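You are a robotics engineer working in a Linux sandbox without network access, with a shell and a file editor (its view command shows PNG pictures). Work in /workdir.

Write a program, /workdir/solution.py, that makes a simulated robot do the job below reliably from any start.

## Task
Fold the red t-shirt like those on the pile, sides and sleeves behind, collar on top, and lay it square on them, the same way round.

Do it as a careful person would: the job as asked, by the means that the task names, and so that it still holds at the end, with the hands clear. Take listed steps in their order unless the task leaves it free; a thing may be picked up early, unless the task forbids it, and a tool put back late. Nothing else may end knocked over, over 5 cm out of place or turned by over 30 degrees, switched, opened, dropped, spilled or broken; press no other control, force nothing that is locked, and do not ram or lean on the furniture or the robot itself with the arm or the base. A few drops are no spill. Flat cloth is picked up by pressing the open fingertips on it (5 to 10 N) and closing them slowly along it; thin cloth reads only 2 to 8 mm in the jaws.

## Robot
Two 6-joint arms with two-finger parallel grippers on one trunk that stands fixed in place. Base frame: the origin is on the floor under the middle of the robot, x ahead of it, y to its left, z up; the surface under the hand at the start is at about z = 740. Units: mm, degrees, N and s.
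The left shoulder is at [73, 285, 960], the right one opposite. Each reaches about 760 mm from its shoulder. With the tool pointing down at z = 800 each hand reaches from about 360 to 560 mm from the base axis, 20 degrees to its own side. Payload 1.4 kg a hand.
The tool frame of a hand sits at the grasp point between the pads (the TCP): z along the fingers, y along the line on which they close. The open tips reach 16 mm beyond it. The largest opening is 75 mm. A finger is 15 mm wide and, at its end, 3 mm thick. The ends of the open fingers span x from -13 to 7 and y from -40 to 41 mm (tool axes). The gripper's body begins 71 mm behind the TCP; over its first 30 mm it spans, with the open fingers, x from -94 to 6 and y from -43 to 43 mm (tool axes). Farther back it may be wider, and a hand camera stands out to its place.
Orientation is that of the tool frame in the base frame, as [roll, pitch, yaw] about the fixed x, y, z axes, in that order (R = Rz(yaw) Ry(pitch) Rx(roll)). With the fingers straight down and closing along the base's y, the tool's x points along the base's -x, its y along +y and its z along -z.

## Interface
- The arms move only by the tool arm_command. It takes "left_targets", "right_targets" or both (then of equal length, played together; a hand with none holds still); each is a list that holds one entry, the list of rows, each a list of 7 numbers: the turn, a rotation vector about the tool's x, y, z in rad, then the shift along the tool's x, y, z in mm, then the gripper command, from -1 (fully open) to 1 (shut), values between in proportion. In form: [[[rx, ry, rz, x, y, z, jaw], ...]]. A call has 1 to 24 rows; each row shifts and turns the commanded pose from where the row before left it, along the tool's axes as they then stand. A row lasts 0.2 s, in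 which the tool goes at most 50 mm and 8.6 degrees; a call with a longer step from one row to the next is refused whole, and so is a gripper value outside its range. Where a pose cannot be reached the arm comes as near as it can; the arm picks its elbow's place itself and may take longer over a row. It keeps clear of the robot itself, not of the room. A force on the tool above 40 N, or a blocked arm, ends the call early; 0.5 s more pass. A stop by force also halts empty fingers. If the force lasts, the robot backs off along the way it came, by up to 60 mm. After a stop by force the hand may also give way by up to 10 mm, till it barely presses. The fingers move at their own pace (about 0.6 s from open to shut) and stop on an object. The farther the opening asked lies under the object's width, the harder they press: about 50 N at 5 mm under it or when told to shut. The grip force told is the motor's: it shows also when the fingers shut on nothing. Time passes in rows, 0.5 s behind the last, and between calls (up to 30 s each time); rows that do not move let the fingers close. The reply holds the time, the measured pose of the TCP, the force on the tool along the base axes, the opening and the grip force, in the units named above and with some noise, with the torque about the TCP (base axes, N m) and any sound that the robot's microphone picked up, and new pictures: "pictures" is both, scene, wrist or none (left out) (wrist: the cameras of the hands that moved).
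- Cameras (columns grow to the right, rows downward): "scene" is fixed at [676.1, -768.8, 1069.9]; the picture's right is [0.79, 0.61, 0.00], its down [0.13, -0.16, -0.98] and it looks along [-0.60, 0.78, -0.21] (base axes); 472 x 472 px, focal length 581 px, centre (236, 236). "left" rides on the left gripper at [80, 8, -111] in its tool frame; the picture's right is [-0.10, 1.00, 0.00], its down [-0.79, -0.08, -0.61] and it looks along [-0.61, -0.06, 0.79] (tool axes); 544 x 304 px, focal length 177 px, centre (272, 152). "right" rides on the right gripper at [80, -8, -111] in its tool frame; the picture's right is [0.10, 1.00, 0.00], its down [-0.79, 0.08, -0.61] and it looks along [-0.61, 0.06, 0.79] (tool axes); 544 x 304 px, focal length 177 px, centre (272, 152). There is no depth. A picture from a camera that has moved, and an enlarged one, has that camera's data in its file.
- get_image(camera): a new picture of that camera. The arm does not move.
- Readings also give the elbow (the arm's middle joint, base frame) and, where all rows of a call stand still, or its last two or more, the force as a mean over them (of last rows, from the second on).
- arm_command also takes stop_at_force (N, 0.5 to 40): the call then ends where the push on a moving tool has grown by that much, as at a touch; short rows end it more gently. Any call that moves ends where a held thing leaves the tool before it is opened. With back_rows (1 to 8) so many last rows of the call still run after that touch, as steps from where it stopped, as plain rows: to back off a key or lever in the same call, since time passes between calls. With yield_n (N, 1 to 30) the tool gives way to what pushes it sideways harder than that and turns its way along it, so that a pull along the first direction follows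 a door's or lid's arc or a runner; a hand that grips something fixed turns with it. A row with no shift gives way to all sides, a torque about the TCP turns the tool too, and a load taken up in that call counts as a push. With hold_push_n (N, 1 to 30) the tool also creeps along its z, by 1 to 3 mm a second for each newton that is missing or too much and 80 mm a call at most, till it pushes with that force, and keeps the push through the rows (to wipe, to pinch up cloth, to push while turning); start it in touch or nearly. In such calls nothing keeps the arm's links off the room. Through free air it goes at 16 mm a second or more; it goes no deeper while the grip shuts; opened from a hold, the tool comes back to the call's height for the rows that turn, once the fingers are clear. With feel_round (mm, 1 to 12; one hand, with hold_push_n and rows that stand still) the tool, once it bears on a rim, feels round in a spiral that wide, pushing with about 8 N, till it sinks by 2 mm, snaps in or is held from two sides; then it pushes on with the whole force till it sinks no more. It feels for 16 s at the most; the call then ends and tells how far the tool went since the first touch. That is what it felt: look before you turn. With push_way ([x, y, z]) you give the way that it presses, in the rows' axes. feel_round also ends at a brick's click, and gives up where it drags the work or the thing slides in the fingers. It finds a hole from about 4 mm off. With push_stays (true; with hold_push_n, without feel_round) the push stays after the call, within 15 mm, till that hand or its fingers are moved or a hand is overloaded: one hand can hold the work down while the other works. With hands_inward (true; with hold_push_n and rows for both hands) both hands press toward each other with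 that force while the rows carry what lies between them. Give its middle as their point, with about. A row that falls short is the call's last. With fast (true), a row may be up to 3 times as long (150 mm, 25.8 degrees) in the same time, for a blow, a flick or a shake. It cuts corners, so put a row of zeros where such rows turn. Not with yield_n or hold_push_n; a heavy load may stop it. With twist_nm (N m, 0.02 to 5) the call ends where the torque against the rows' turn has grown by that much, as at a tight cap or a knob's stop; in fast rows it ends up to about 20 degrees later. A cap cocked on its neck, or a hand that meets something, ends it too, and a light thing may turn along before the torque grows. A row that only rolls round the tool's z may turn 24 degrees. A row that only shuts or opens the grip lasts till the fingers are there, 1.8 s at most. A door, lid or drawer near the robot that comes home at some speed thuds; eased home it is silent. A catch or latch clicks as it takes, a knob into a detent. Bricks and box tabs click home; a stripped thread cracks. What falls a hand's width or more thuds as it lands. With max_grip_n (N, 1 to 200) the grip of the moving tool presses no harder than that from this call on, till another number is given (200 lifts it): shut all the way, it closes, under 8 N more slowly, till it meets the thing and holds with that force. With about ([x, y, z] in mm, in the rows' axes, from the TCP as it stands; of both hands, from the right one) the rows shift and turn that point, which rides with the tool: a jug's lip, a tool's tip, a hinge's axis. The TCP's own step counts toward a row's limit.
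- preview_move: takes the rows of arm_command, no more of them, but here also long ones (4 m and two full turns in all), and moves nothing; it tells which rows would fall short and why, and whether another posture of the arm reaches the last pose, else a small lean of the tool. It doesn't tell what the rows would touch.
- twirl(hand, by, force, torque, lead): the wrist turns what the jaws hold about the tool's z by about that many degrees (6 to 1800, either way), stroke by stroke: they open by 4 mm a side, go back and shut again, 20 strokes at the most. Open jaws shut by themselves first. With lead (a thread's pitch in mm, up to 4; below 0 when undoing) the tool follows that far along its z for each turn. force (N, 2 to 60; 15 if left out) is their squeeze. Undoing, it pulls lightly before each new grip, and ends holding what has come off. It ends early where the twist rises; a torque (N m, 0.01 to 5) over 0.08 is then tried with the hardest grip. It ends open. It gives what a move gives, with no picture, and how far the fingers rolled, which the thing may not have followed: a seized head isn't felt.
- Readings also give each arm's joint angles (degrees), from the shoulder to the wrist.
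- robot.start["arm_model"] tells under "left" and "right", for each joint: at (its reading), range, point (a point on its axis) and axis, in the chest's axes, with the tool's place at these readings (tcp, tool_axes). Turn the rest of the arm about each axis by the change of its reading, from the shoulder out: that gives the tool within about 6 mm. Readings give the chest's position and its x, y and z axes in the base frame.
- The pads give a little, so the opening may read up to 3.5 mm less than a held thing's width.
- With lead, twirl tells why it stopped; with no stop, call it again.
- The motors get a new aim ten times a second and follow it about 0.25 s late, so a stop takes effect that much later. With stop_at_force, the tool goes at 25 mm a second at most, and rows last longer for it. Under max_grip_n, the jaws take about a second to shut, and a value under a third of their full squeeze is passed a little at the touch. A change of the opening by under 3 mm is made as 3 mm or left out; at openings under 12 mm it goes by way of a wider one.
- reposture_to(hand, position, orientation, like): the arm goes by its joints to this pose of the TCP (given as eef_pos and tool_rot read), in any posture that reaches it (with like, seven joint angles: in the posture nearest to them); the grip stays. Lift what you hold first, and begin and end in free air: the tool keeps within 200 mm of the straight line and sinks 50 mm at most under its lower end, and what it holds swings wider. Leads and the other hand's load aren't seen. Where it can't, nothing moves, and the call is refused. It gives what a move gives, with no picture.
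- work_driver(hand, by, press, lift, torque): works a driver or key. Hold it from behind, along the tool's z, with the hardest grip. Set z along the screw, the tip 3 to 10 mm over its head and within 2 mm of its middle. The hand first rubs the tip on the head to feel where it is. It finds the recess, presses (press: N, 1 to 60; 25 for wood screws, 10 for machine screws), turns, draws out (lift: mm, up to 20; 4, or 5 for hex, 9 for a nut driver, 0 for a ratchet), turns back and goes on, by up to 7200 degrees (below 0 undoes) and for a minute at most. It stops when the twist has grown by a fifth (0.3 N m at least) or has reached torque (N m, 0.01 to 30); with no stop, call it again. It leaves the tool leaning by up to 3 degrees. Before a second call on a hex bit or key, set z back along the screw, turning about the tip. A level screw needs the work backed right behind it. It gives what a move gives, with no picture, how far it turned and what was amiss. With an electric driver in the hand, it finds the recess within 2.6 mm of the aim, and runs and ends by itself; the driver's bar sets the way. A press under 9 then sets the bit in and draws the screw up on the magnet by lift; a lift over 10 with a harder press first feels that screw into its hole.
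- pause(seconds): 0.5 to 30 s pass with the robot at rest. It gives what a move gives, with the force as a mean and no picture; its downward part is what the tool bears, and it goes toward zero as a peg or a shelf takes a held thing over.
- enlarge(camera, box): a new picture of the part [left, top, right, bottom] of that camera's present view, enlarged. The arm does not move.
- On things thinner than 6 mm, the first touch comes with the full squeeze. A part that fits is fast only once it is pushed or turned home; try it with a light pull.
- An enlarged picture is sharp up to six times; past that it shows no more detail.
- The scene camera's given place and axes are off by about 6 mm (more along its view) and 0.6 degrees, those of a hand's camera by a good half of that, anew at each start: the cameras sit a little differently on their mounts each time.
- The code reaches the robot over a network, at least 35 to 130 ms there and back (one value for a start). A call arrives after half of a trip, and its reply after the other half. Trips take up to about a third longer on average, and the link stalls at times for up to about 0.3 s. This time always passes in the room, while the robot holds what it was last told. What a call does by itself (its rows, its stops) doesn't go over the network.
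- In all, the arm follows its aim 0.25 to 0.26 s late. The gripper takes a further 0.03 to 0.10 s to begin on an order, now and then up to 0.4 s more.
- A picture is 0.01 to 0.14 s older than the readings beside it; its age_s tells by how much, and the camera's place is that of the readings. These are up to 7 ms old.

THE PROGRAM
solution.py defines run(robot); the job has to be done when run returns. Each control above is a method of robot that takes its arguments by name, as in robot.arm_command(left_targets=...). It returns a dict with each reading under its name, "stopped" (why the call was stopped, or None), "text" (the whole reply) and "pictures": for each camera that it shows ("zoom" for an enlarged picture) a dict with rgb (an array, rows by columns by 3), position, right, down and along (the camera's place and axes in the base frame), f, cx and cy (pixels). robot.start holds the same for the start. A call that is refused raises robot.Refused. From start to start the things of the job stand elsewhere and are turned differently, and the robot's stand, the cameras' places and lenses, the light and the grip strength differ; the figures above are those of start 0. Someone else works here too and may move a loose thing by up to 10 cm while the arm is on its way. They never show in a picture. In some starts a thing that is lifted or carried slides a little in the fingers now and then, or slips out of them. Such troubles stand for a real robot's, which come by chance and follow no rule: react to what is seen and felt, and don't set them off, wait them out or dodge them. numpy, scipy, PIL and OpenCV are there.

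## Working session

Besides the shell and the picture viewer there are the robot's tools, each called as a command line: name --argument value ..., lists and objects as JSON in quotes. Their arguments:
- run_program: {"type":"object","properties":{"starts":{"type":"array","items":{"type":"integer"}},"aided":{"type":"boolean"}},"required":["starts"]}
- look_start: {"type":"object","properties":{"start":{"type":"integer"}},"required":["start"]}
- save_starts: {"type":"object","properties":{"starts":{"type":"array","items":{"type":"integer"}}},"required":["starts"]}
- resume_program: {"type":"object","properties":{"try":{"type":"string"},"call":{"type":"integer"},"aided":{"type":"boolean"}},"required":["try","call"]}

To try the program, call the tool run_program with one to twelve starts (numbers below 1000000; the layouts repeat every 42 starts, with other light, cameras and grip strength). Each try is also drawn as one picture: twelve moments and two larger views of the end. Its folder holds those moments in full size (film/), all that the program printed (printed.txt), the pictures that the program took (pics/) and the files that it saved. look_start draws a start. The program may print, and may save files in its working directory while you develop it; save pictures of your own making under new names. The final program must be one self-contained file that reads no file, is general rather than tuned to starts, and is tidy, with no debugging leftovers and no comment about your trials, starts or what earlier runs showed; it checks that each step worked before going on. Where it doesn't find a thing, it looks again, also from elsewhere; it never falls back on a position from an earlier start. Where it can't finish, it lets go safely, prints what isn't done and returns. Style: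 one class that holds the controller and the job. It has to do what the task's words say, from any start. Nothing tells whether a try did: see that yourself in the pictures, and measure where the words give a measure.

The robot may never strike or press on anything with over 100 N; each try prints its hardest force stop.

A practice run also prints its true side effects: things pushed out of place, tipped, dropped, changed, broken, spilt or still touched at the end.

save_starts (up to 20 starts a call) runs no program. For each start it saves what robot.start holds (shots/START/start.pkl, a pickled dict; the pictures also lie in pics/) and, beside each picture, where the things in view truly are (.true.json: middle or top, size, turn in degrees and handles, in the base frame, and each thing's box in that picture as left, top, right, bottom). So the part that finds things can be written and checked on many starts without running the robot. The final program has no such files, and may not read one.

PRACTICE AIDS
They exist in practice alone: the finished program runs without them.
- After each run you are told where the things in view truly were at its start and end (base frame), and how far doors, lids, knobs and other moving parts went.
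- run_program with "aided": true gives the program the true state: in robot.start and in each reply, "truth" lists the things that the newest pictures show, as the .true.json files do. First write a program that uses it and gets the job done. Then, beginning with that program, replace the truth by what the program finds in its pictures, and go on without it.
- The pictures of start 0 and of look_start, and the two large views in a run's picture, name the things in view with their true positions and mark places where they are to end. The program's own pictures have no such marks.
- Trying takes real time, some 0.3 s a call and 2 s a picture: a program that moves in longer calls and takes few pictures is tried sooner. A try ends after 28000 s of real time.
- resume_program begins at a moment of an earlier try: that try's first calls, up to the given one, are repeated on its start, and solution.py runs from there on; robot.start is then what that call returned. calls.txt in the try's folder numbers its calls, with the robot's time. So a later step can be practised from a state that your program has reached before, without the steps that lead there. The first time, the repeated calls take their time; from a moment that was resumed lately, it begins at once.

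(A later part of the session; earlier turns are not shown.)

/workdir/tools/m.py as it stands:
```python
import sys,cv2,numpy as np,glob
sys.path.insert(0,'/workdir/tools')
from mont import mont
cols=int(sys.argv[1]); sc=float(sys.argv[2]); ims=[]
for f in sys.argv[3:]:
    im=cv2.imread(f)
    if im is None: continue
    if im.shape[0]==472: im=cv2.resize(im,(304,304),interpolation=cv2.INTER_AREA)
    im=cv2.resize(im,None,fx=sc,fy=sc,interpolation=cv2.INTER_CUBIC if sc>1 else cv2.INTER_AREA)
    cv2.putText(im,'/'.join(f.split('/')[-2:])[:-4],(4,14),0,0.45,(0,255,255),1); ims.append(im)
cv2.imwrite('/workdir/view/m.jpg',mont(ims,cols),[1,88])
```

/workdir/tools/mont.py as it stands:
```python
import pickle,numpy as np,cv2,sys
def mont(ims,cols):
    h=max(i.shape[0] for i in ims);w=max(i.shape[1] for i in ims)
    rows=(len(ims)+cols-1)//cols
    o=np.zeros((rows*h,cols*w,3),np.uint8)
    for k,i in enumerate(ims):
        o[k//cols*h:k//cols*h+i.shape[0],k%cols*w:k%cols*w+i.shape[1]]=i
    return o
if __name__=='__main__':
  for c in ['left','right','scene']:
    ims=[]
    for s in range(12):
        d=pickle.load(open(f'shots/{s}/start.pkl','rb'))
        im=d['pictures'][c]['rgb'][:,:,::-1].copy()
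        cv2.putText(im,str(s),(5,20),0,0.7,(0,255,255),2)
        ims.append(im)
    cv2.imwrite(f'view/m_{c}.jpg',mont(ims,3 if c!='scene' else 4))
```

run_program --starts '[48,49,50,51,52,53,54,55,56,57,58,59]' --aided true

```text
start 48: the program crashed; ended at 38 s after 26 calls; force stops 0; side effects: none; picture: runs/010_start48/film.png
truly, at the start (base frame, mm): red t-shirt middle [417.0, -299.0, 776.0], its own corners (two of the hem, then the upper outer ends) [[426.0, -220.0, 745.0], [422.0, -292.0, 745.0], [312.0, -331.0, 745.0], [502.0, -257.0, 745.0]], the middle of its top edge [380.0, -378.0, 749.0], 21% lying open; folded red t-shirt middle [358.0, -30.0, 771.0], turned -89.0 degrees; folded red t-shirt middle [368.0, -26.0, 750.0], turned -92.0 degrees; shirt basket middle [408.0, -294.0, 780.0], turned 171.0 degrees
truly, at the end (base frame, mm): red t-shirt middle [367.0, -849.0, 775.0], its own corners (two of the hem, then the upper outer ends) [[375.0, -770.0, 745.0], [372.0, -843.0, 745.0], [263.0, -883.0, 745.0], [452.0, -807.0, 745.0]], the middle of its top edge [331.0, -929.0, 749.0], 20% lying open; folded red t-shirt middle [358.0, -30.0, 771.0], turned -89.0 degrees; folded red t-shirt middle [368.0, -26.0, 750.0], turned -92.0 degrees
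basket right t 7.1 p [426.4, -182.1, 803.7] r [180.0, 20.1, 171.1] F [0.1, -0.4, 0.8] op 3.7 g 49.5
aside right t 10.5 p [372.2, -737.4, 808.7] r [-179.1, 19.8, 172.4] F [-2.2, 1.9, -1.2] op 3.7 g 50.6
{'name': 'shirt basket', 'centre': [358.0, -844.0, 780.0], 'size': [300.0, 230.0, 80.0], 'yaw': 171.0, 'tilt': 0, 'foot_top_z': [740.0, 820.0]}
above right t 20.9 p [274.1, -888.2, 789.0] r [-180.0, 35.8, 109.9] F [1.6, -0.3, 8.1] op 45.4 g 0.1
  stopped: stopped in row 6 (right hand): the force on the tool changed by as much as was asked; the commanded pose now lies on the row's line, as far along as the tool got
touch right t 22.5 p [274.2, -884.5, 785.9] r [179.9, 34.3, 109.9] F [-0.7, 2.3, 2.7] op 45.4 g 0.1
shut right t 24.3 p [277.2, -892.1, 786.1] r [179.9, 34.8, 110.0] F [0.0, 0.9, 1.1] op 0.0 g 38.2
up right t 30.6 p [447.1, -197.0, 1357.7] r [-161.6, 89.6, -146.4] F [-0.5, -0.7, -1.8] op 0.0 g 39.1
{'name': 'red t-shirt', 'centre': [367.0, -849.0, 775.0], 'corners': [[244.0, -880.0, 753.0], [317.0, -943.0, 746.0], [476.0, -794.0, 747.0], [432.0, -757.0, 748.0]], 'top_z': 854.0, 'own_corners': [[375.0, -770.0, 745.0], [372.0, -843.0, 745.0], [263.0, -883.0, 745.0], [452.0, -807.0, 745.0]], 'lies_open': 0.2, 'neck': [331.0, -929.0, 749.0]}
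  WARN no easy left [ 452. -807.  757.]
Traceback (most recent call last):
  File "solution.py", line 68, in run
    air(b,'left',3,'g'); w=385
    ~~~^^^^^^^^^^^^^^^^
  File "solution.py", line 31, in air
    b.swing({h:(c-130*R[:,2],R)}); b.pic(h,tag+'1')
    ~~~~~~~^^^^^^^^^^^^^^^^^^^^^^
  File "/workdir/dev/base.py", line 92, in swing
    q1=ik(h,np.array(p,float),R); assert q1 is not None,(h,p)
                                         ^^^^^^^^^^^^^^
AssertionError: ('left', array([ 408.6, -684.5,  757. ]))

start 49: the program crashed; ended at 38 s after 26 calls; force stops 0; side effects: none; picture: runs/010_start49/film.png
truly, at the start (base frame, mm): red t-shirt middle [449.0, -340.0, 776.0], its own corners (two of the hem, then the upper outer ends) [[454.0, -260.0, 745.0], [453.0, -333.0, 745.0], [345.0, -376.0, 745.0], [532.0, -295.0, 745.0]], the middle of its top edge [415.0, -420.0, 749.0], 21% lying open; folded red t-shirt middle [348.0, -6.0, 771.0], turned -85.0 degrees; folded red t-shirt middle [360.0, 1.0, 750.0], turned -87.0 degrees; shirt basket middle [440.0, -335.0, 780.0], turned 173.0 degrees
truly, at the end (base frame, mm): red t-shirt middle [372.0, -849.0, 775.0], its own corners (two of the hem, then the upper outer ends) [[374.0, -769.0, 745.0], [375.0, -842.0, 745.0], [269.0, -889.0, 745.0], [453.0, -800.0, 745.0]], the middle of its top edge [340.0, -931.0, 749.0], 21% lying open; folded red t-shirt middle [348.0, -6.0, 771.0], turned -85.0 degrees
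basket right t 6.6 p [457.2, -220.4, 806.5] r [179.4, 20.2, 172.2] F [-0.4, 0.6, 1.2] op 3.7 g 59.3
aside right t 10.4 p [374.2, -734.8, 811.2] r [179.9, 19.9, 172.4] F [-2.4, 2.1, 0.8] op 3.7 g 59.4
{'name': 'shirt basket', 'centre': [363.0, -845.0, 780.0], 'size': [300.0, 230.0, 80.0], 'yaw': 175.0, 'tilt': 0, 'foot_top_z': [740.0, 820.0]}
above right t 20.4 p [280.4, -892.6, 793.8] r [179.9, 37.0, 110.3] F [0.7, 2.0, 5.8] op 44.5 g 0.1
  stopped: stopped in row 6 (right hand): the force on the tool changed by as much as was asked; the commanded pose now lies on the row's line, as far along as the tool got
touch right t 22.2 p [279.4, -889.2, 789.1] r [-179.8, 34.5, 110.4] F [-0.2, 2.5, 0.1] op 44.5 g 0.1
shut right t 23.9 p [282.3, -895.5, 791.2] r [-179.8, 35.4, 110.4] F [-0.2, -0.6, 0.0] op 0.0 g 45.4
up right t 30.2 p [447.4, -200.5, 1369.4] r [93.8, 89.5, 108.9] F [-1.1, -0.5, -1.6] op 0.0 g 45.1
{'name': 'red t-shirt', 'centre': [372.0, -849.0, 775.0], 'corners': [[250.0, -886.0, 752.0], [327.0, -945.0, 746.0], [477.0, -786.0, 747.0], [430.0, -751.0, 748.0]], 'top_z': 854.0, 'own_corners': [[374.0, -769.0, 745.0], [375.0, -842.0, 745.0], [269.0, -889.0, 745.0], [453.0, -800.0, 745.0]], 'lies_open': 0.21, 'neck': [340.0, -931.0, 749.0]}
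  WARN no easy left [ 453. -800.  757.]
Traceback (most recent call last):
  File "solution.py", line 68, in run
    air(b,'left',3,'g'); w=385
    ~~~^^^^^^^^^^^^^^^^
  File "solution.py", line 31, in air
    b.swing({h:(c-130*R[:,2],R)}); b.pic(h,tag+'1')
    ~~~~~~~^^^^^^^^^^^^^^^^^^^^^^
  File "/workdir/dev/base.py", line 92, in swing
    q1=ik(h,np.array(p,float),R); assert q1 is not None,(h,p)
                                         ^^^^^^^^^^^^^^
AssertionError: ('left', array([ 409.3, -677.6,  757. ]))

start 50: the program crashed; ended at 38 s after 26 calls; force stops 0; side effects: none; picture: runs/010_start50/film.png
truly, at the start (base frame, mm): red t-shirt middle [457.0, -334.0, 776.0], its own corners (two of the hem, then the upper outer ends) [[477.0, -257.0, 745.0], [463.0, -328.0, 745.0], [348.0, -350.0, 745.0], [547.0, -305.0, 745.0]], the middle of its top edge [409.0, -407.0, 749.0], 21% lying open; folded red t-shirt middle [346.0, -44.0, 771.0], turned -93.0 degrees; folded red t-shirt middle [356.0, -44.0, 750.0], turned -95.0 degrees; shirt basket middle [449.0, -328.0, 780.0], turned 162.0 degrees
truly, at the end (base frame, mm): red t-shirt middle [376.0, -849.0, 772.0], its own corners (two of the hem, then the upper outer ends) [[378.0, -762.0, 745.0], [367.0, -836.0, 746.0], [275.0, -889.0, 745.0], [457.0, -794.0, 745.0]], the middle of its top edge [352.0, -937.0, 750.0], 22% lying open; shirt basket middle [364.0, -834.0, 780.0], turned 172.0 degrees; folded red t-shirt middle [346.0, -44.0, 771.0], turned -93.0 degrees
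basket right t 7.1 p [485.1, -218.1, 805.4] r [179.6, 19.8, 161.9] F [-0.3, -0.4, 0.4] op 3.6 g 60.0
aside right t 10.5 p [371.3, -743.3, 813.4] r [-176.4, 19.1, 173.1] F [-1.3, 1.3, 0.3] op 3.6 g 59.7
{'name': 'shirt basket', 'centre': [364.0, -834.0, 780.0], 'size': [300.0, 230.0, 80.0], 'yaw': 172.0, 'tilt': 0, 'foot_top_z': [740.0, 820.0]}
above right t 19.4 p [282.7, -883.3, 791.2] r [179.5, 34.6, 110.5] F [-0.4, -0.1, 2.6] op 45.4 g 0.1
  stopped: stopped in row 5 (right hand): the force on the tool changed by as much as was asked; the commanded pose now lies on the row's line, as far along as the tool got
touch right t 20.9 p [286.5, -891.1, 796.9] r [179.1, 37.2, 110.3] F [0.4, 0.0, 0.6] op 45.4 g 0.0
shut right t 26.8 p [295.4, -909.5, 790.8] r [178.6, 39.5, 110.3] F [0.1, 1.0, 5.8] op 26.3 g 0.2
up right t 30.2 p [333.2, -811.4, 1140.5] r [177.9, 57.5, 117.0] F [-0.5, -1.2, 0.5] op 0.0 g 46.1
{'name': 'red t-shirt', 'centre': [376.0, -849.0, 772.0], 'corners': [[268.0, -828.0, 755.0], [356.0, -944.0, 758.0], [481.0, -780.0, 747.0], [434.0, -746.0, 748.0]], 'top_z': 844.0, 'own_corners': [[378.0, -762.0, 745.0], [367.0, -836.0, 746.0], [275.0, -889.0, 745.0], [457.0, -794.0, 745.0]], 'lies_open': 0.22, 'neck': [352.0, -937.0, 750.0]}
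  WARN no easy left [ 457. -794.  757.]
Traceback (most recent call last):
  File "solution.py", line 68, in run
    air(b,'left',3,'g'); w=385
    ~~~^^^^^^^^^^^^^^^^
  File "solution.py", line 31, in air
    b.swing({h:(c-130*R[:,2],R)}); b.pic(h,tag+'1')
    ~~~~~~~^^^^^^^^^^^^^^^^^^^^^^
  File "/workdir/dev/base.py", line 92, in swing
    q1=ik(h,np.array(p,float),R); assert q1 is not None,(h,p)
                                         ^^^^^^^^^^^^^^
AssertionError: ('left', array([ 412.7, -671.8,  757. ]))

start 51: the program crashed; ended at 36 s after 26 calls; force stops 0; side effects: none; picture: runs/010_start51/film.png
truly, at the start (base frame, mm): red t-shirt middle [454.0, -301.0, 776.0], its own corners (two of the hem, then the upper outer ends) [[435.0, -224.0, 745.0], [456.0, -294.0, 745.0], [367.0, -368.0, 745.0], [519.0, -233.0, 745.0]], the middle of its top edge [447.0, -389.0, 749.0], 21% lying open; folded red t-shirt middle [349.0, -31.0, 771.0], turned -92.0 degrees; folded red t-shirt middle [359.0, -30.0, 750.0], turned -95.0 degrees; shirt basket middle [444.0, -300.0, 780.0], turned -169.0 degrees
truly, at the end (base frame, mm): red t-shirt middle [348.0, -855.0, 775.0], its own corners (two of the hem, then the upper outer ends) [[358.0, -775.0, 745.0], [352.0, -848.0, 745.0], [242.0, -884.0, 745.0], [434.0, -815.0, 745.0]], the middle of its top edge [309.0, -933.0, 749.0], 20% lying open; folded red t-shirt middle [349.0, -31.0, 771.0], turned -92.0 degrees; folded red t-shirt middle [359.0, -30.0, 750.0], turned -95.0 degrees
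basket right t 7.0 p [423.6, -190.6, 806.6] r [-179.2, 20.0, -167.8] F [1.3, 0.0, 0.7] op 3.8 g 59.0
aside right t 10.3 p [359.2, -739.0, 809.7] r [-178.9, 19.7, 171.3] F [-0.7, 3.4, 1.2] op 3.8 g 58.7
{'name': 'shirt basket', 'centre': [338.0, -849.0, 780.0], 'size': [300.0, 230.0, 80.0], 'yaw': 169.0, 'tilt': 0, 'foot_top_z': [740.0, 820.0]}
above right t 19.3 p [254.6, -891.3, 787.5] r [179.9, 33.7, 108.3] F [-0.3, 2.0, 0.3] op 45.4 g 0.1
  stopped: stopped in row 4 (right hand): the force on the tool changed by as much as was asked; the commanded pose now lies on the row's line, as far along as the tool got
touch right t 20.6 p [254.3, -891.6, 785.2] r [179.7, 33.3, 108.1] F [0.1, -1.9, -0.7] op 45.4 g 0.1
shut right t 22.4 p [256.0, -896.8, 784.4] r [179.9, 33.4, 108.2] F [-0.6, -0.5, 2.7] op 0.0 g 45.6
up right t 28.5 p [450.4, -199.3, 1363.0] r [120.3, 89.6, 135.4] F [-1.0, -0.4, -1.8] op 0.0 g 45.1
{'name': 'red t-shirt', 'centre': [348.0, -855.0, 775.0], 'corners': [[224.0, -880.0, 752.0], [285.0, -943.0, 746.0], [459.0, -803.0, 747.0], [416.0, -764.0, 748.0]], 'top_z': 854.0, 'own_corners': [[358.0, -775.0, 745.0], [352.0, -848.0, 745.0], [242.0, -884.0, 745.0], [434.0, -815.0, 745.0]], 'lies_open': 0.2, 'neck': [309.0, -933.0, 749.0]}
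  WARN no easy left [ 434. -815.  757.]
Traceback (most recent call last):
  File "solution.py", line 68, in run
    air(b,'left',3,'g'); w=385
    ~~~^^^^^^^^^^^^^^^^
  File "solution.py", line 31, in air
    b.swing({h:(c-130*R[:,2],R)}); b.pic(h,tag+'1')
    ~~~~~~~^^^^^^^^^^^^^^^^^^^^^^
  File "/workdir/dev/base.py", line 92, in swing
    q1=ik(h,np.array(p,float),R); assert q1 is not None,(h,p)
                                         ^^^^^^^^^^^^^^
AssertionError: ('left', array([ 392.7, -691.7,  757. ]))

start 52: the program crashed; ended at 38 s after 26 calls; force stops 0; side effects: none; picture: runs/010_start52/film.png
truly, at the start (base frame, mm): red t-shirt middle [445.0, -310.0, 776.0], its own corners (two of the hem, then the upper outer ends) [[436.0, -231.0, 745.0], [448.0, -303.0, 745.0], [350.0, -365.0, 745.0], [518.0, -250.0, 745.0]], the middle of its top edge [427.0, -396.0, 749.0], 21% lying open; folded red t-shirt middle [354.0, -7.0, 771.0], turned -96.0 degrees; folded red t-shirt middle [364.0, -9.0, 750.0], turned -98.0 degrees; shirt basket middle [435.0, -307.0, 780.0], turned -177.0 degrees
truly, at the end (base frame, mm): red t-shirt middle [368.0, -844.0, 774.0], its own corners (two of the hem, then the upper outer ends) [[373.0, -764.0, 745.0], [373.0, -837.0, 745.0], [266.0, -881.0, 745.0], [452.0, -797.0, 745.0]], the middle of its top edge [335.0, -926.0, 749.0], 21% lying open; folded red t-shirt middle [354.0, -7.0, 771.0], turned -96.0 degrees; folded red t-shirt middle [364.0, -9.0, 750.0], turned -98.0 degrees
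basket right t 6.7 p [431.7, -192.3, 804.9] r [179.5, 20.7, -177.8] F [-0.8, -0.8, 0.8] op 3.8 g 57.4
aside right t 10.0 p [368.4, -741.7, 812.3] r [-178.2, 18.7, 173.2] F [-1.4, 2.5, -0.6] op 3.8 g 57.2
{'name': 'shirt basket', 'centre': [360.0, -840.0, 780.0], 'size': [300.0, 230.0, 80.0], 'yaw': 174.0, 'tilt': 0, 'foot_top_z': [740.0, 820.0]}
above right t 21.0 p [276.7, -889.5, 786.5] r [179.7, 34.5, 110.0] F [-1.7, 4.0, 2.4] op 45.2 g 0.0
  stopped: stopped in row 4 (right hand): the force on the tool changed by as much as was asked; the commanded pose now lies on the row's line, as far along as the tool got
touch right t 22.4 p [276.7, -888.4, 786.7] r [179.8, 33.9, 110.1] F [0.0, 0.2, -0.1] op 45.2 g 0.2
shut right t 23.7 p [279.1, -894.8, 787.5] r [-180.0, 34.6, 110.2] F [0.4, 0.1, 1.9] op 25.2 g 0.0
up right t 29.9 p [452.6, -205.9, 1371.7] r [94.0, 89.0, 109.2] F [-1.2, -0.2, -0.9] op 0.0 g 38.4
{'name': 'red t-shirt', 'centre': [368.0, -844.0, 774.0], 'corners': [[246.0, -876.0, 750.0], [311.0, -938.0, 746.0], [476.0, -783.0, 747.0], [429.0, -747.0, 747.0]], 'top_z': 847.0, 'own_corners': [[373.0, -764.0, 745.0], [373.0, -837.0, 745.0], [266.0, -881.0, 745.0], [452.0, -797.0, 745.0]], 'lies_open': 0.21, 'neck': [335.0, -926.0, 749.0]}
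  WARN no easy left [ 452. -797.  757.]
Traceback (most recent call last):
  File "solution.py", line 68, in run
    air(b,'left',3,'g'); w=385
    ~~~^^^^^^^^^^^^^^^^
  File "solution.py", line 31, in air
    b.swing({h:(c-130*R[:,2],R)}); b.pic(h,tag+'1')
    ~~~~~~~^^^^^^^^^^^^^^^^^^^^^^
  File "/workdir/dev/base.py", line 92, in swing
    q1=ik(h,np.array(p,float),R); assert q1 is not None,(h,p)
                                         ^^^^^^^^^^^^^^
AssertionError: ('left', array([ 408.3, -674.6,  757. ]))

start 53: the program crashed; ended at 35 s after 26 calls; force stops 0; side effects: none; picture: runs/010_start53/film.png
truly, at the start (base frame, mm): red t-shirt middle [433.0, -331.0, 776.0], its own corners (two of the hem, then the upper outer ends) [[400.0, -259.0, 745.0], [434.0, -323.0, 745.0], [360.0, -413.0, 745.0], [484.0, -252.0, 745.0]], the middle of its top edge [443.0, -418.0, 749.0], 20% lying open; shirt basket middle [423.0, -332.0, 780.0], turned -158.0 degrees; folded red t-shirt middle [359.0, -46.0, 771.0], turned -88.0 degrees; folded red t-shirt middle [369.0, -40.0, 750.0], turned -90.0 degrees
truly, at the end (base frame, mm): red t-shirt middle [363.0, -858.0, 775.0], its own corners (two of the hem, then the upper outer ends) [[371.0, -778.0, 745.0], [367.0, -851.0, 745.0], [258.0, -890.0, 745.0], [448.0, -815.0, 745.0]], the middle of its top edge [326.0, -937.0, 749.0], 21% lying open; folded red t-shirt middle [359.0, -46.0, 771.0], turned -88.0 degrees
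basket right t 5.5 p [382.8, -229.2, 809.1] r [-179.1, 20.6, -157.8] F [-0.4, 0.0, 1.6] op 3.7 g 60.2
aside right t 8.7 p [368.5, -739.2, 813.6] r [-178.8, 19.9, 172.5] F [-0.8, 3.3, 2.2] op 3.7 g 60.5
{'name': 'shirt basket', 'centre': [354.0, -853.0, 780.0], 'size': [300.0, 230.0, 80.0], 'yaw': 171.0, 'tilt': 0, 'foot_top_z': [740.0, 820.0]}
above right t 18.4 p [267.2, -895.4, 792.3] r [179.5, 35.7, 108.9] F [0.1, -1.7, 7.0] op 45.1 g 0.0
  stopped: stopped in row 4 (right hand): the force on the tool changed by as much as was asked; the commanded pose now lies on the row's line, as far along as the tool got
touch right t 19.9 p [266.5, -892.5, 790.6] r [179.5, 34.8, 108.8] F [0.5, 0.3, 1.7] op 45.1 g 0.0
shut right t 21.6 p [269.4, -897.2, 792.0] r [179.8, 35.3, 109.3] F [-0.1, 0.5, -0.8] op 0.0 g 43.4
up right t 27.8 p [452.4, -198.7, 1367.8] r [144.9, 89.6, 160.1] F [-1.0, -0.7, -1.6] op 0.0 g 43.0
{'name': 'red t-shirt', 'centre': [363.0, -858.0, 775.0], 'corners': [[239.0, -885.0, 752.0], [311.0, -950.0, 746.0], [472.0, -803.0, 747.0], [428.0, -764.0, 748.0]], 'top_z': 853.0, 'own_corners': [[371.0, -778.0, 745.0], [367.0, -851.0, 745.0], [258.0, -890.0, 745.0], [448.0, -815.0, 745.0]], 'lies_open': 0.21, 'neck': [326.0, -937.0, 749.0]}
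  WARN no easy left [ 371. -778.  757.]
Traceback (most recent call last):
  File "solution.py", line 70, in run
    air(b,'left',0,'g')
    ~~~^^^^^^^^^^^^^^^^
  File "solution.py", line 31, in air
    b.swing({h:(c-130*R[:,2],R)}); b.pic(h,tag+'1')
    ~~~~~~~^^^^^^^^^^^^^^^^^^^^^^
  File "/workdir/dev/base.py", line 92, in swing
    q1=ik(h,np.array(p,float),R); assert q1 is not None,(h,p)
                                         ^^^^^^^^^^^^^^
AssertionError: ('left', array([ 335. , -653.1,  757. ]))

start 54: the program ran to its end; ended at 84 s after 60 calls; force stops 0; side effects: none; picture: runs/010_start54/film.png
truly, at the start (base frame, mm): red t-shirt middle [463.0, -308.0, 776.0], its own corners (two of the hem, then the upper outer ends) [[483.0, -231.0, 745.0], [468.0, -303.0, 745.0], [354.0, -324.0, 745.0], [553.0, -280.0, 745.0]], the middle of its top edge [414.0, -381.0, 749.0], 21% lying open; folded red t-shirt middle [340.0, 11.0, 771.0], turned -91.0 degrees; folded red t-shirt middle [350.0, 13.0, 750.0], turned -94.0 degrees; shirt basket middle [455.0, -302.0, 780.0], turned 162.0 degrees
truly, at the end (base frame, mm): red t-shirt middle [452.0, -258.0, 753.0], its own corners (two of the hem, then the upper outer ends) [[250.0, -252.0, 742.0], [272.0, -367.0, 744.0], [585.0, -390.0, 741.0], [512.0, -224.0, 741.0]], the middle of its top edge [595.0, -214.0, 742.0], 53% lying open; folded red t-shirt middle [340.0, 11.0, 771.0], turned -91.0 degrees; folded red t-shirt middle [350.0, 13.0, 750.0], turned -94.0 degrees
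[0.6, -3.1, -0.2] op 45.2 g 0.1
shut right t 23.9 p [280.3, -882.3, 773.7] r [-179.7, 31.5, 110.9] F [0.1, 0.2, 2.0] op 25.2 g 0.4
up right t 30.3 p [449.1, -205.9, 1367.4] r [150.6, 88.6, 165.0] F [1.3, -0.7, 1.7] op 2.3 g 53.9
{'name': 'red t-shirt', 'centre': [482.0, -194.0, 1133.0], 'corners': [[417.0, -173.0, 1009.0], [471.0, -261.0, 1054.0], [556.0, -193.0, 941.0], [494.0, -117.0, 1009.0]], 'top_z': 1369.0, 'own_corners': [[461.0, -155.0, 930.0], [484.0, -238.0, 1084.0], [481.0, -232.0, 1315.0], [538.0, -202.0, 932.0]], 'lies_open': 0.1, 'neck': [433.0, -208.0, 1134.0]}
corner [458.0, -160.0, 929.0]
at left t 42.8 p [462.8, -165.5, 938.8] r [-17.8, 89.5, -66.4] F [-1.2, 1.0, 1.0] op 75.1 g 0.0
shut left t 44.5 p [463.8, -165.8, 937.8] r [-65.8, 89.9, -114.5] F [0.1, -0.1, 0.9] op 2.3 g 54.1
w 101.91449867317569 {'name': 'red t-shirt', 'centre': [450.0, -55.0, 1227.0], 'corners': [[384.0, -27.0, 1297.0], [429.0, -131.0, 1240.0], [531.0, -48.0, 1056.0], [462.0, 27.0, 1095.0]], 'top_z': 1458.0, 'own_corners': [[439.0, -50.0, 1374.0], [397.0, -17.0, 1270.0], [450.0, -106.0, 1043.0], [414.0, -57.0, 1107.0]], 'lies_open': 0.1, 'neck': [422.0, -60.0, 1060.0]}
corner [415.0, -7.0, 1270.0]
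at right t 60.7 p [401.2, -12.8, 1280.1] r [18.0, 90.0, 58.2] F [-0.2, -0.4, -1.3] op 74.5 g 0.0
shut right t 62.2 p [402.3, -12.3, 1281.0] r [79.6, 89.8, 119.5] F [0.0, -0.8, 0.0] op 2.0 g 53.8
spread left t 64.1 p [433.5, -157.0, 1195.2] r [177.9, 80.0, 127.9] F [1.2, -2.6, 0.9] op 2.3 g 54.3
spread right t 64.1 p [431.2, -252.5, 1197.8] r [179.2, 79.7, -173.6] F [0.4, -0.4, 1.2] op 2.0 g 53.8
{'name': 'red t-shirt', 'centre': [441.0, -180.0, 1039.0], 'corners': [[401.0, -101.0, 917.0], [405.0, -300.0, 886.0], [468.0, -268.0, 1111.0], [458.0, -77.0, 900.0]], 'top_z': 1266.0, 'own_corners': [[424.0, -158.0, 1176.0], [437.0, -252.0, 1197.0], [410.0, -290.0, 875.0], [391.0, -148.0, 910.0]], 'lies_open': 0.11, 'neck': [415.0, -134.0, 861.0]}
down left t 68.2 p [281.6, -255.6, 805.9] r [179.4, 29.5, 111.5] F [0.8, -1.3, 0.2] op 2.3 g 54.3
down right t 68.2 p [288.9, -357.7, 803.1] r [179.5, 26.8, 165.9] F [0.4, -0.8, 0.1] op 2.0 g 53.9
{'name': 'red t-shirt', 'centre': [452.0, -258.0, 753.0], 'corners': [[269.0, -370.0, 754.0], [584.0, -407.0, 750.0], [620.0, -163.0, 744.0], [250.0, -242.0, 752.0]], 'top_z': 793.0, 'own_corners': [[250.0, -252.0, 742.0], [272.0, -367.0, 744.0], [585.0, -390.0, 741.0], [512.0, -224.0, 741.0]], 'lies_open': 0.53, 'neck': [595.0, -214.0, 742.0]}

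start 55: the program crashed; ended at 41 s after 26 calls; force stops 0; side effects: none; picture: runs/010_start55/film.png
truly, at the start (base frame, mm): red t-shirt middle [436.0, -325.0, 776.0], its own corners (two of the hem, then the upper outer ends) [[436.0, -246.0, 745.0], [440.0, -318.0, 745.0], [336.0, -370.0, 745.0], [516.0, -274.0, 745.0]], the middle of its top edge [409.0, -408.0, 749.0], 21% lying open; shirt basket middle [427.0, -321.0, 780.0], turned 177.0 degrees; folded red t-shirt middle [369.0, -3.0, 771.0], turned -89.0 degrees; folded red t-shirt middle [379.0, 0.0, 750.0], turned -92.0 degrees
truly, at the end (base frame, mm): red t-shirt middle [384.0, -842.0, 771.0], its own corners (two of the hem, then the upper outer ends) [[385.0, -754.0, 745.0], [380.0, -833.0, 745.0], [288.0, -895.0, 745.0], [465.0, -785.0, 745.0]], the middle of its top edge [360.0, -930.0, 750.0], 21% lying open; folded red t-shirt middle [369.0, -3.0, 771.0], turned -89.0 degrees; folded red t-shirt middle [379.0, 0.0, 750.0], turned -92.0 degrees
basket right t 5.9 p [431.8, -207.0, 806.2] r [179.2, 20.2, 176.2] F [0.2, -0.5, 1.5] op 3.7 g 56.4
aside right t 9.2 p [376.9, -737.6, 815.2] r [-178.7, 21.2, 173.5] F [-1.1, 2.6, -2.1] op 3.7 g 55.9
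{'name': 'shirt basket', 'centre': [373.0, -831.0, 780.0], 'size': [300.0, 230.0, 80.0], 'yaw': 174.0, 'tilt': 0, 'foot_top_z': [740.0, 820.0]}
above right t 18.4 p [296.2, -880.6, 787.9] r [179.4, 34.9, 111.7] F [0.5, -2.4, 0.6] op 45.1 g 0.0
  stopped: stopped in row 7 (right hand): the force on the tool changed by as much as was asked; the commanded pose now lies on the row's line, as far along as the tool got
touch right t 20.3 p [298.8, -887.7, 790.7] r [179.5, 36.6, 111.7] F [0.6, -0.2, 0.1] op 45.1 g 0.0
shut right t 26.7 p [303.7, -897.4, 782.9] r [179.5, 37.4, 111.8] F [-0.7, 0.2, 1.5] op 8.6 g 0.3
up right t 33.0 p [454.6, -212.7, 1370.9] r [107.2, 88.2, 121.8] F [0.9, 0.9, 1.8] op 0.0 g 4.3
{'name': 'red t-shirt', 'centre': [384.0, -842.0, 771.0], 'corners': [[268.0, -892.0, 750.0], [363.0, -940.0, 745.0], [489.0, -770.0, 747.0], [440.0, -736.0, 748.0]], 'top_z': 842.0, 'own_corners': [[385.0, -754.0, 745.0], [380.0, -833.0, 745.0], [288.0, -895.0, 745.0], [465.0, -785.0, 745.0]], 'lies_open': 0.21, 'neck': [360.0, -930.0, 750.0]}
  WARN no easy left [ 385. -754.  757.]
Traceback (most recent call last):
  File "solution.py", line 70, in run
    air(b,'left',0,'g')
    ~~~^^^^^^^^^^^^^^^^
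  File "solution.py", line 31, in air
    b.swing({h:(c-130*R[:,2],R)}); b.pic(h,tag+'1')
    ~~~~~~~^^^^^^^^^^^^^^^^^^^^^^
  File "/workdir/dev/base.py", line 92, in swing
    q1=ik(h,np.array(p,float),R); assert q1 is not None,(h,p)
                                         ^^^^^^^^^^^^^^
AssertionError: ('left', array([ 346.7, -629.8,  757. ]))

start 56: the program ran to its end; ended at 145 s after 131 calls; force stops 0; side effects: none; picture: runs/010_start56/film.png
truly, at the start (base frame, mm): red t-shirt middle [423.0, -359.0, 776.0], its own corners (two of the hem, then the upper outer ends) [[425.0, -280.0, 745.0], [427.0, -352.0, 745.0], [321.0, -401.0, 745.0], [504.0, -310.0, 745.0]], the middle of its top edge [393.0, -441.0, 749.0], 21% lying open; folded red t-shirt middle [362.0, -44.0, 771.0], turned -96.0 degrees; folded red t-shirt middle [372.0, -46.0, 750.0], turned -99.0 degrees; shirt basket middle [414.0, -355.0, 780.0], turned 176.0 degrees
truly, at the end (base frame, mm): red t-shirt middle [381.0, -843.0, 775.0], its own corners (two of the hem, then the upper outer ends) [[384.0, -763.0, 745.0], [384.0, -836.0, 745.0], [279.0, -883.0, 745.0], [463.0, -795.0, 745.0]], the middle of its top edge [348.0, -926.0, 749.0], 21% lying open; folded red t-shirt middle [362.0, -44.0, 771.0], turned -96.0 degrees; folded red t-shirt middle [372.0, -46.0, 750.0], turned -99.0 degrees
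basket right t 113.4 p [421.6, -239.3, 804.9] r [179.2, 20.2, 175.7] F [-0.2, -0.6, -0.7] op 3.6 g 50.1
aside right t 116.6 p [376.2, -736.5, 815.0] r [-179.7, 20.9, 172.9] F [-2.1, 3.6, -0.4] op 3.6 g 49.8
{'name': 'shirt basket', 'centre': [369.0, -842.0, 780.0], 'size': [300.0, 230.0, 80.0], 'yaw': 175.0, 'tilt': 0, 'foot_top_z': [740.0, 820.0]}
above right t 127.3 p [290.9, -887.6, 792.9] r [-179.7, 35.7, 111.6] F [-1.5, 3.2, 1.2] op 44.3 g 0.0
  stopped: stopped in row 4 (right hand): the force on the tool changed by as much as was asked; the commanded pose now lies on the row's line, as far along as the tool got
touch right t 128.7 p [289.9, -885.2, 792.4] r [-179.8, 35.1, 111.5] F [0.5, 1.5, 1.9] op 44.3 g 0.1
shut right t 130.7 p [293.0, -890.8, 791.7] r [180.0, 35.1, 111.6] F [-0.4, 0.4, 0.1] op 0.0 g 39.2
up right t 137.3 p [448.2, -198.8, 1364.4] r [90.7, 89.7, 105.9] F [1.3, 1.3, 1.2] op 0.0 g 39.2
{'name': 'red t-shirt', 'centre': [381.0, -843.0, 775.0], 'corners': [[260.0, -880.0, 752.0], [334.0, -940.0, 746.0], [487.0, -781.0, 747.0], [440.0, -746.0, 748.0]], 'top_z': 851.0, 'own_corners': [[384.0, -763.0, 745.0], [384.0, -836.0, 745.0], [279.0, -883.0, 745.0], [463.0, -795.0, 745.0]], 'lies_open': 0.21, 'neck': [348.0, -926.0, 749.0]}

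start 57: the program ran to its end; ended at 125 s after 131 calls; force stops 0; side effects: none; picture: runs/010_start57/film.png
truly, at the start (base frame, mm): red t-shirt middle [440.0, -311.0, 776.0], its own corners (two of the hem, then the upper outer ends) [[449.0, -232.0, 745.0], [445.0, -304.0, 745.0], [335.0, -343.0, 745.0], [525.0, -269.0, 745.0]], the middle of its top edge [403.0, -390.0, 749.0], 21% lying open; shirt basket middle [432.0, -306.0, 780.0], turned 171.0 degrees; folded red t-shirt middle [360.0, -29.0, 771.0], turned -96.0 degrees; folded red t-shirt middle [370.0, -32.0, 750.0], turned -98.0 degrees
truly, at the end (base frame, mm): red t-shirt middle [377.0, -842.0, 774.0], its own corners (two of the hem, then the upper outer ends) [[378.0, -762.0, 745.0], [378.0, -835.0, 745.0], [274.0, -883.0, 745.0], [457.0, -793.0, 745.0]], the middle of its top edge [344.0, -926.0, 749.0], 21% lying open; folded red t-shirt middle [360.0, -29.0, 771.0], turned -96.0 degrees; folded red t-shirt middle [370.0, -32.0, 750.0], turned -98.0 degrees
basket right t 94.1 p [451.1, -192.3, 806.6] r [179.7, 20.3, 171.0] F [0.2, -0.5, 1.4] op 3.8 g 52.1
aside right t 97.5 p [374.0, -737.9, 814.5] r [-179.7, 21.4, 173.1] F [-0.7, 3.7, -1.2] op 3.8 g 51.8
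{'name': 'shirt basket', 'centre': [366.0, -840.0, 780.0], 'size': [300.0, 230.0, 80.0], 'yaw': 175.0, 'tilt': 0, 'foot_top_z': [740.0, 820.0]}
above right t 107.6 p [285.3, -887.2, 790.4] r [179.7, 35.7, 110.5] F [1.5, -3.0, 3.0] op 44.9 g 0.0
  stopped: stopped in row 3 (right hand): the force on the tool changed by as much as was asked; the commanded pose now lies on the row's line, as far along as the tool got
touch right t 108.9 p [284.2, -886.6, 790.9] r [179.8, 35.3, 110.5] F [-0.3, -0.6, -0.2] op 44.9 g 0.1
shut right t 110.7 p [286.9, -890.1, 789.8] r [179.8, 35.5, 110.8] F [0.0, -1.1, 1.7] op 0.0 g 39.4
up right t 116.8 p [450.1, -201.5, 1369.0] r [99.1, 89.5, 114.2] F [-1.4, 0.1, -1.8] op 0.0 g 39.0
{'name': 'red t-shirt', 'centre': [377.0, -842.0, 774.0], 'corners': [[255.0, -880.0, 752.0], [330.0, -940.0, 746.0], [481.0, -779.0, 747.0], [433.0, -744.0, 748.0]], 'top_z': 849.0, 'own_corners': [[378.0, -762.0, 745.0], [378.0, -835.0, 745.0], [274.0, -883.0, 745.0], [457.0, -793.0, 745.0]], 'lies_open': 0.21, 'neck': [344.0, -926.0, 749.0]}

start 58: the program ran to its end; ended at 130 s after 131 calls; force stops 0; side effects: none; picture: runs/010_start58/film.png
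truly, at the start (base frame, mm): red t-shirt middle [442.0, -307.0, 776.0], its own corners (two of the hem, then the upper outer ends) [[432.0, -228.0, 745.0], [445.0, -299.0, 745.0], [346.0, -362.0, 745.0], [515.0, -247.0, 745.0]], the middle of its top edge [423.0, -392.0, 749.0], 20% lying open; shirt basket middle [432.0, -304.0, 780.0], turned -176.0 degrees; folded red t-shirt middle [359.0, -51.0, 771.0], turned -84.0 degrees; folded red t-shirt middle [371.0, -43.0, 750.0], turned -87.0 degrees
truly, at the end (base frame, mm): red t-shirt middle [386.0, -840.0, 773.0], its own corners (two of the hem, then the upper outer ends) [[389.0, -759.0, 745.0], [389.0, -833.0, 745.0], [282.0, -879.0, 745.0], [468.0, -791.0, 745.0]], the middle of its top edge [353.0, -923.0, 749.0], 21% lying open; folded red t-shirt middle [359.0, -51.0, 771.0], turned -84.0 degrees; folded red t-shirt middle [371.0, -43.0, 750.0], turned -87.0 degrees
basket right t 96.0 p [422.4, -189.9, 804.4] r [179.5, 19.8, -176.5] F [0.5, -1.1, 1.0] op 3.7 g 60.2
aside right t 99.3 p [378.5, -737.5, 808.3] r [-179.3, 21.1, 173.1] F [-1.6, 3.4, 0.5] op 3.7 g 60.2
{'name': 'shirt basket', 'centre': [374.0, -837.0, 780.0], 'size': [300.0, 230.0, 80.0], 'yaw': 174.0, 'tilt': 0, 'foot_top_z': [740.0, 820.0]}
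above right t 108.7 p [296.2, -883.1, 788.4] r [179.7, 36.0, 111.6] F [1.5, -3.8, 0.7] op 45.3 g 0.0
  stopped: stopped in row 3 (right hand): the force on the tool changed by as much as was asked; the commanded pose now lies on the row's line, as far along as the tool got
touch right t 109.9 p [296.8, -885.5, 799.5] r [179.8, 36.3, 111.6] F [-0.4, 1.1, 0.1] op 45.3 g 0.1
shut right t 116.5 p [299.5, -891.5, 782.8] r [179.9, 35.6, 111.8] F [-0.7, 0.8, 2.8] op 8.6 g 0.1
up right t 122.6 p [450.7, -205.0, 1358.9] r [124.3, 89.4, 139.5] F [-1.0, -0.1, -0.3] op 0.0 g 4.3
{'name': 'red t-shirt', 'centre': [386.0, -840.0, 773.0], 'corners': [[265.0, -877.0, 755.0], [329.0, -935.0, 746.0], [492.0, -777.0, 747.0], [444.0, -742.0, 748.0]], 'top_z': 845.0, 'own_corners': [[389.0, -759.0, 745.0], [389.0, -833.0, 745.0], [282.0, -879.0, 745.0], [468.0, -791.0, 745.0]], 'lies_open': 0.21, 'neck': [353.0, -923.0, 749.0]}

start 59: the program ran to its end; ended at 137 s after 131 calls; force stops 0; side effects: none; picture: runs/010_start59/film.png
truly, at the start (base frame, mm): red t-shirt middle [423.0, -329.0, 776.0], its own corners (two of the hem, then the upper outer ends) [[389.0, -257.0, 745.0], [424.0, -321.0, 745.0], [351.0, -412.0, 745.0], [473.0, -249.0, 745.0]], the middle of its top edge [434.0, -416.0, 749.0], 20% lying open; folded red t-shirt middle [368.0, -21.0, 771.0], turned -86.0 degrees; folded red t-shirt middle [380.0, -14.0, 750.0], turned -88.0 degrees; shirt basket middle [413.0, -329.0, 780.0], turned -158.0 degrees
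truly, at the end (base frame, mm): red t-shirt middle [367.0, -849.0, 775.0], its own corners (two of the hem, then the upper outer ends) [[374.0, -769.0, 745.0], [371.0, -842.0, 745.0], [263.0, -884.0, 745.0], [451.0, -804.0, 745.0]], the middle of its top edge [332.0, -929.0, 749.0], 20% lying open; folded red t-shirt middle [368.0, -21.0, 771.0], turned -86.0 degrees; folded red t-shirt middle [380.0, -14.0, 750.0], turned -88.0 degrees
basket right t 105.3 p [370.4, -224.3, 805.6] r [-179.9, 20.1, -157.7] F [0.1, 0.6, 0.7] op 3.8 g 58.0
aside right t 108.7 p [372.9, -734.4, 810.2] r [-179.2, 19.9, 172.6] F [-1.7, 2.9, 0.0] op 3.8 g 58.3
{'name': 'shirt basket', 'centre': [358.0, -844.0, 780.0], 'size': [300.0, 230.0, 80.0], 'yaw': 172.0, 'tilt': 0, 'foot_top_z': [740.0, 820.0]}
above right t 118.7 p [274.9, -885.4, 789.0] r [179.7, 35.2, 109.7] F [0.9, -1.9, 5.2] op 44.8 g 0.0
  stopped: stopped in row 3 (right hand): the force on the tool changed by as much as was asked; the commanded pose now lies on the row's line, as far along as the tool got
touch right t 120.0 p [275.4, -885.6, 792.5] r [179.8, 35.1, 109.9] F [-0.5, 0.3, -0.9] op 44.8 g 0.1
shut right t 122.6 p [277.9, -890.2, 787.1] r [179.8, 34.6, 109.8] F [-0.9, 2.8, 2.7] op 0.0 g 44.6
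up right t 128.9 p [448.3, -199.6, 1354.8] r [-126.6, 89.7, -111.6] F [0.5, 0.8, 1.2] op 0.0 g 44.3
{'name': 'red t-shirt', 'centre': [367.0, -849.0, 775.0], 'corners': [[244.0, -880.0, 752.0], [308.0, -941.0, 746.0], [475.0, -792.0, 747.0], [430.0, -755.0, 748.0]], 'top_z': 853.0, 'own_corners': [[374.0, -769.0, 745.0], [371.0, -842.0, 745.0], [263.0, -884.0, 745.0], [451.0, -804.0, 745.0]], 'lies_open': 0.2, 'neck': [332.0, -929.0, 749.0]}
```

```bash
cd /workdir; for d in runs/010*; do echo $d $(stat -c '%y' $d/a0.png | cut -c12-19) $(tail -1 $d/trace.txt | cut -c1-50); done
```

```text
runs/010_start48 18:41:02 26 sim 37.9 (+0.0) real 209 (+1) L [405.4, 71.4, 1
runs/010_start49 18:40:01 26 sim 37.6 (+0.0) real 245 (+1) L [406.7, 75.0, 1
runs/010_start50 18:41:05 26 sim 37.5 (+0.0) real 427 (+1) L [406.4, 73.1, 1
runs/010_start51 18:39:59 26 sim 35.8 (+0.0) real 260 (+1) L [405.1, 74.5, 1
runs/010_start52 18:41:05 26 sim 37.4 (+0.0) real 268 (+1) L [392.2, 73.3, 1
runs/010_start53 18:41:03 26 sim 35.0 (+0.0) real 233 (+0) L [405.4, 73.9, 1
runs/010_start54 18:41:05 60 sim 83.9 (+0.0) real 1056 (+1) L [301.2, 328.6,
runs/010_start55 18:40:01 26 sim 40.3 (+0.0) real 441 (+1) L [403.3, 72.7, 1
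runs/010_start56 18:39:59 131 sim 144.9 (+0.0) real 521 (+1) L [405.5, 73.0,
runs/010_start57 18:39:59 131 sim 124.4 (+0.0) real 480 (+1) L [391.5, 73.3,
runs/010_start58 18:41:02 131 sim 130.0 (+0.0) real 579 (+1) L [407.7, 71.9,
runs/010_start59 18:39:59 131 sim 136.7 (+0.0) real 493 (+1) L [391.7, 73.2,
```

```bash
cd /workdir && python3 tools/m.py 3 1 runs/010_start54/{b2,h0z,h1z,g1,g2,g3,k0z,k1z,m1,m2,s_left,s_right,s_scene,t0,t1}.png
```

```text
(no output)
```

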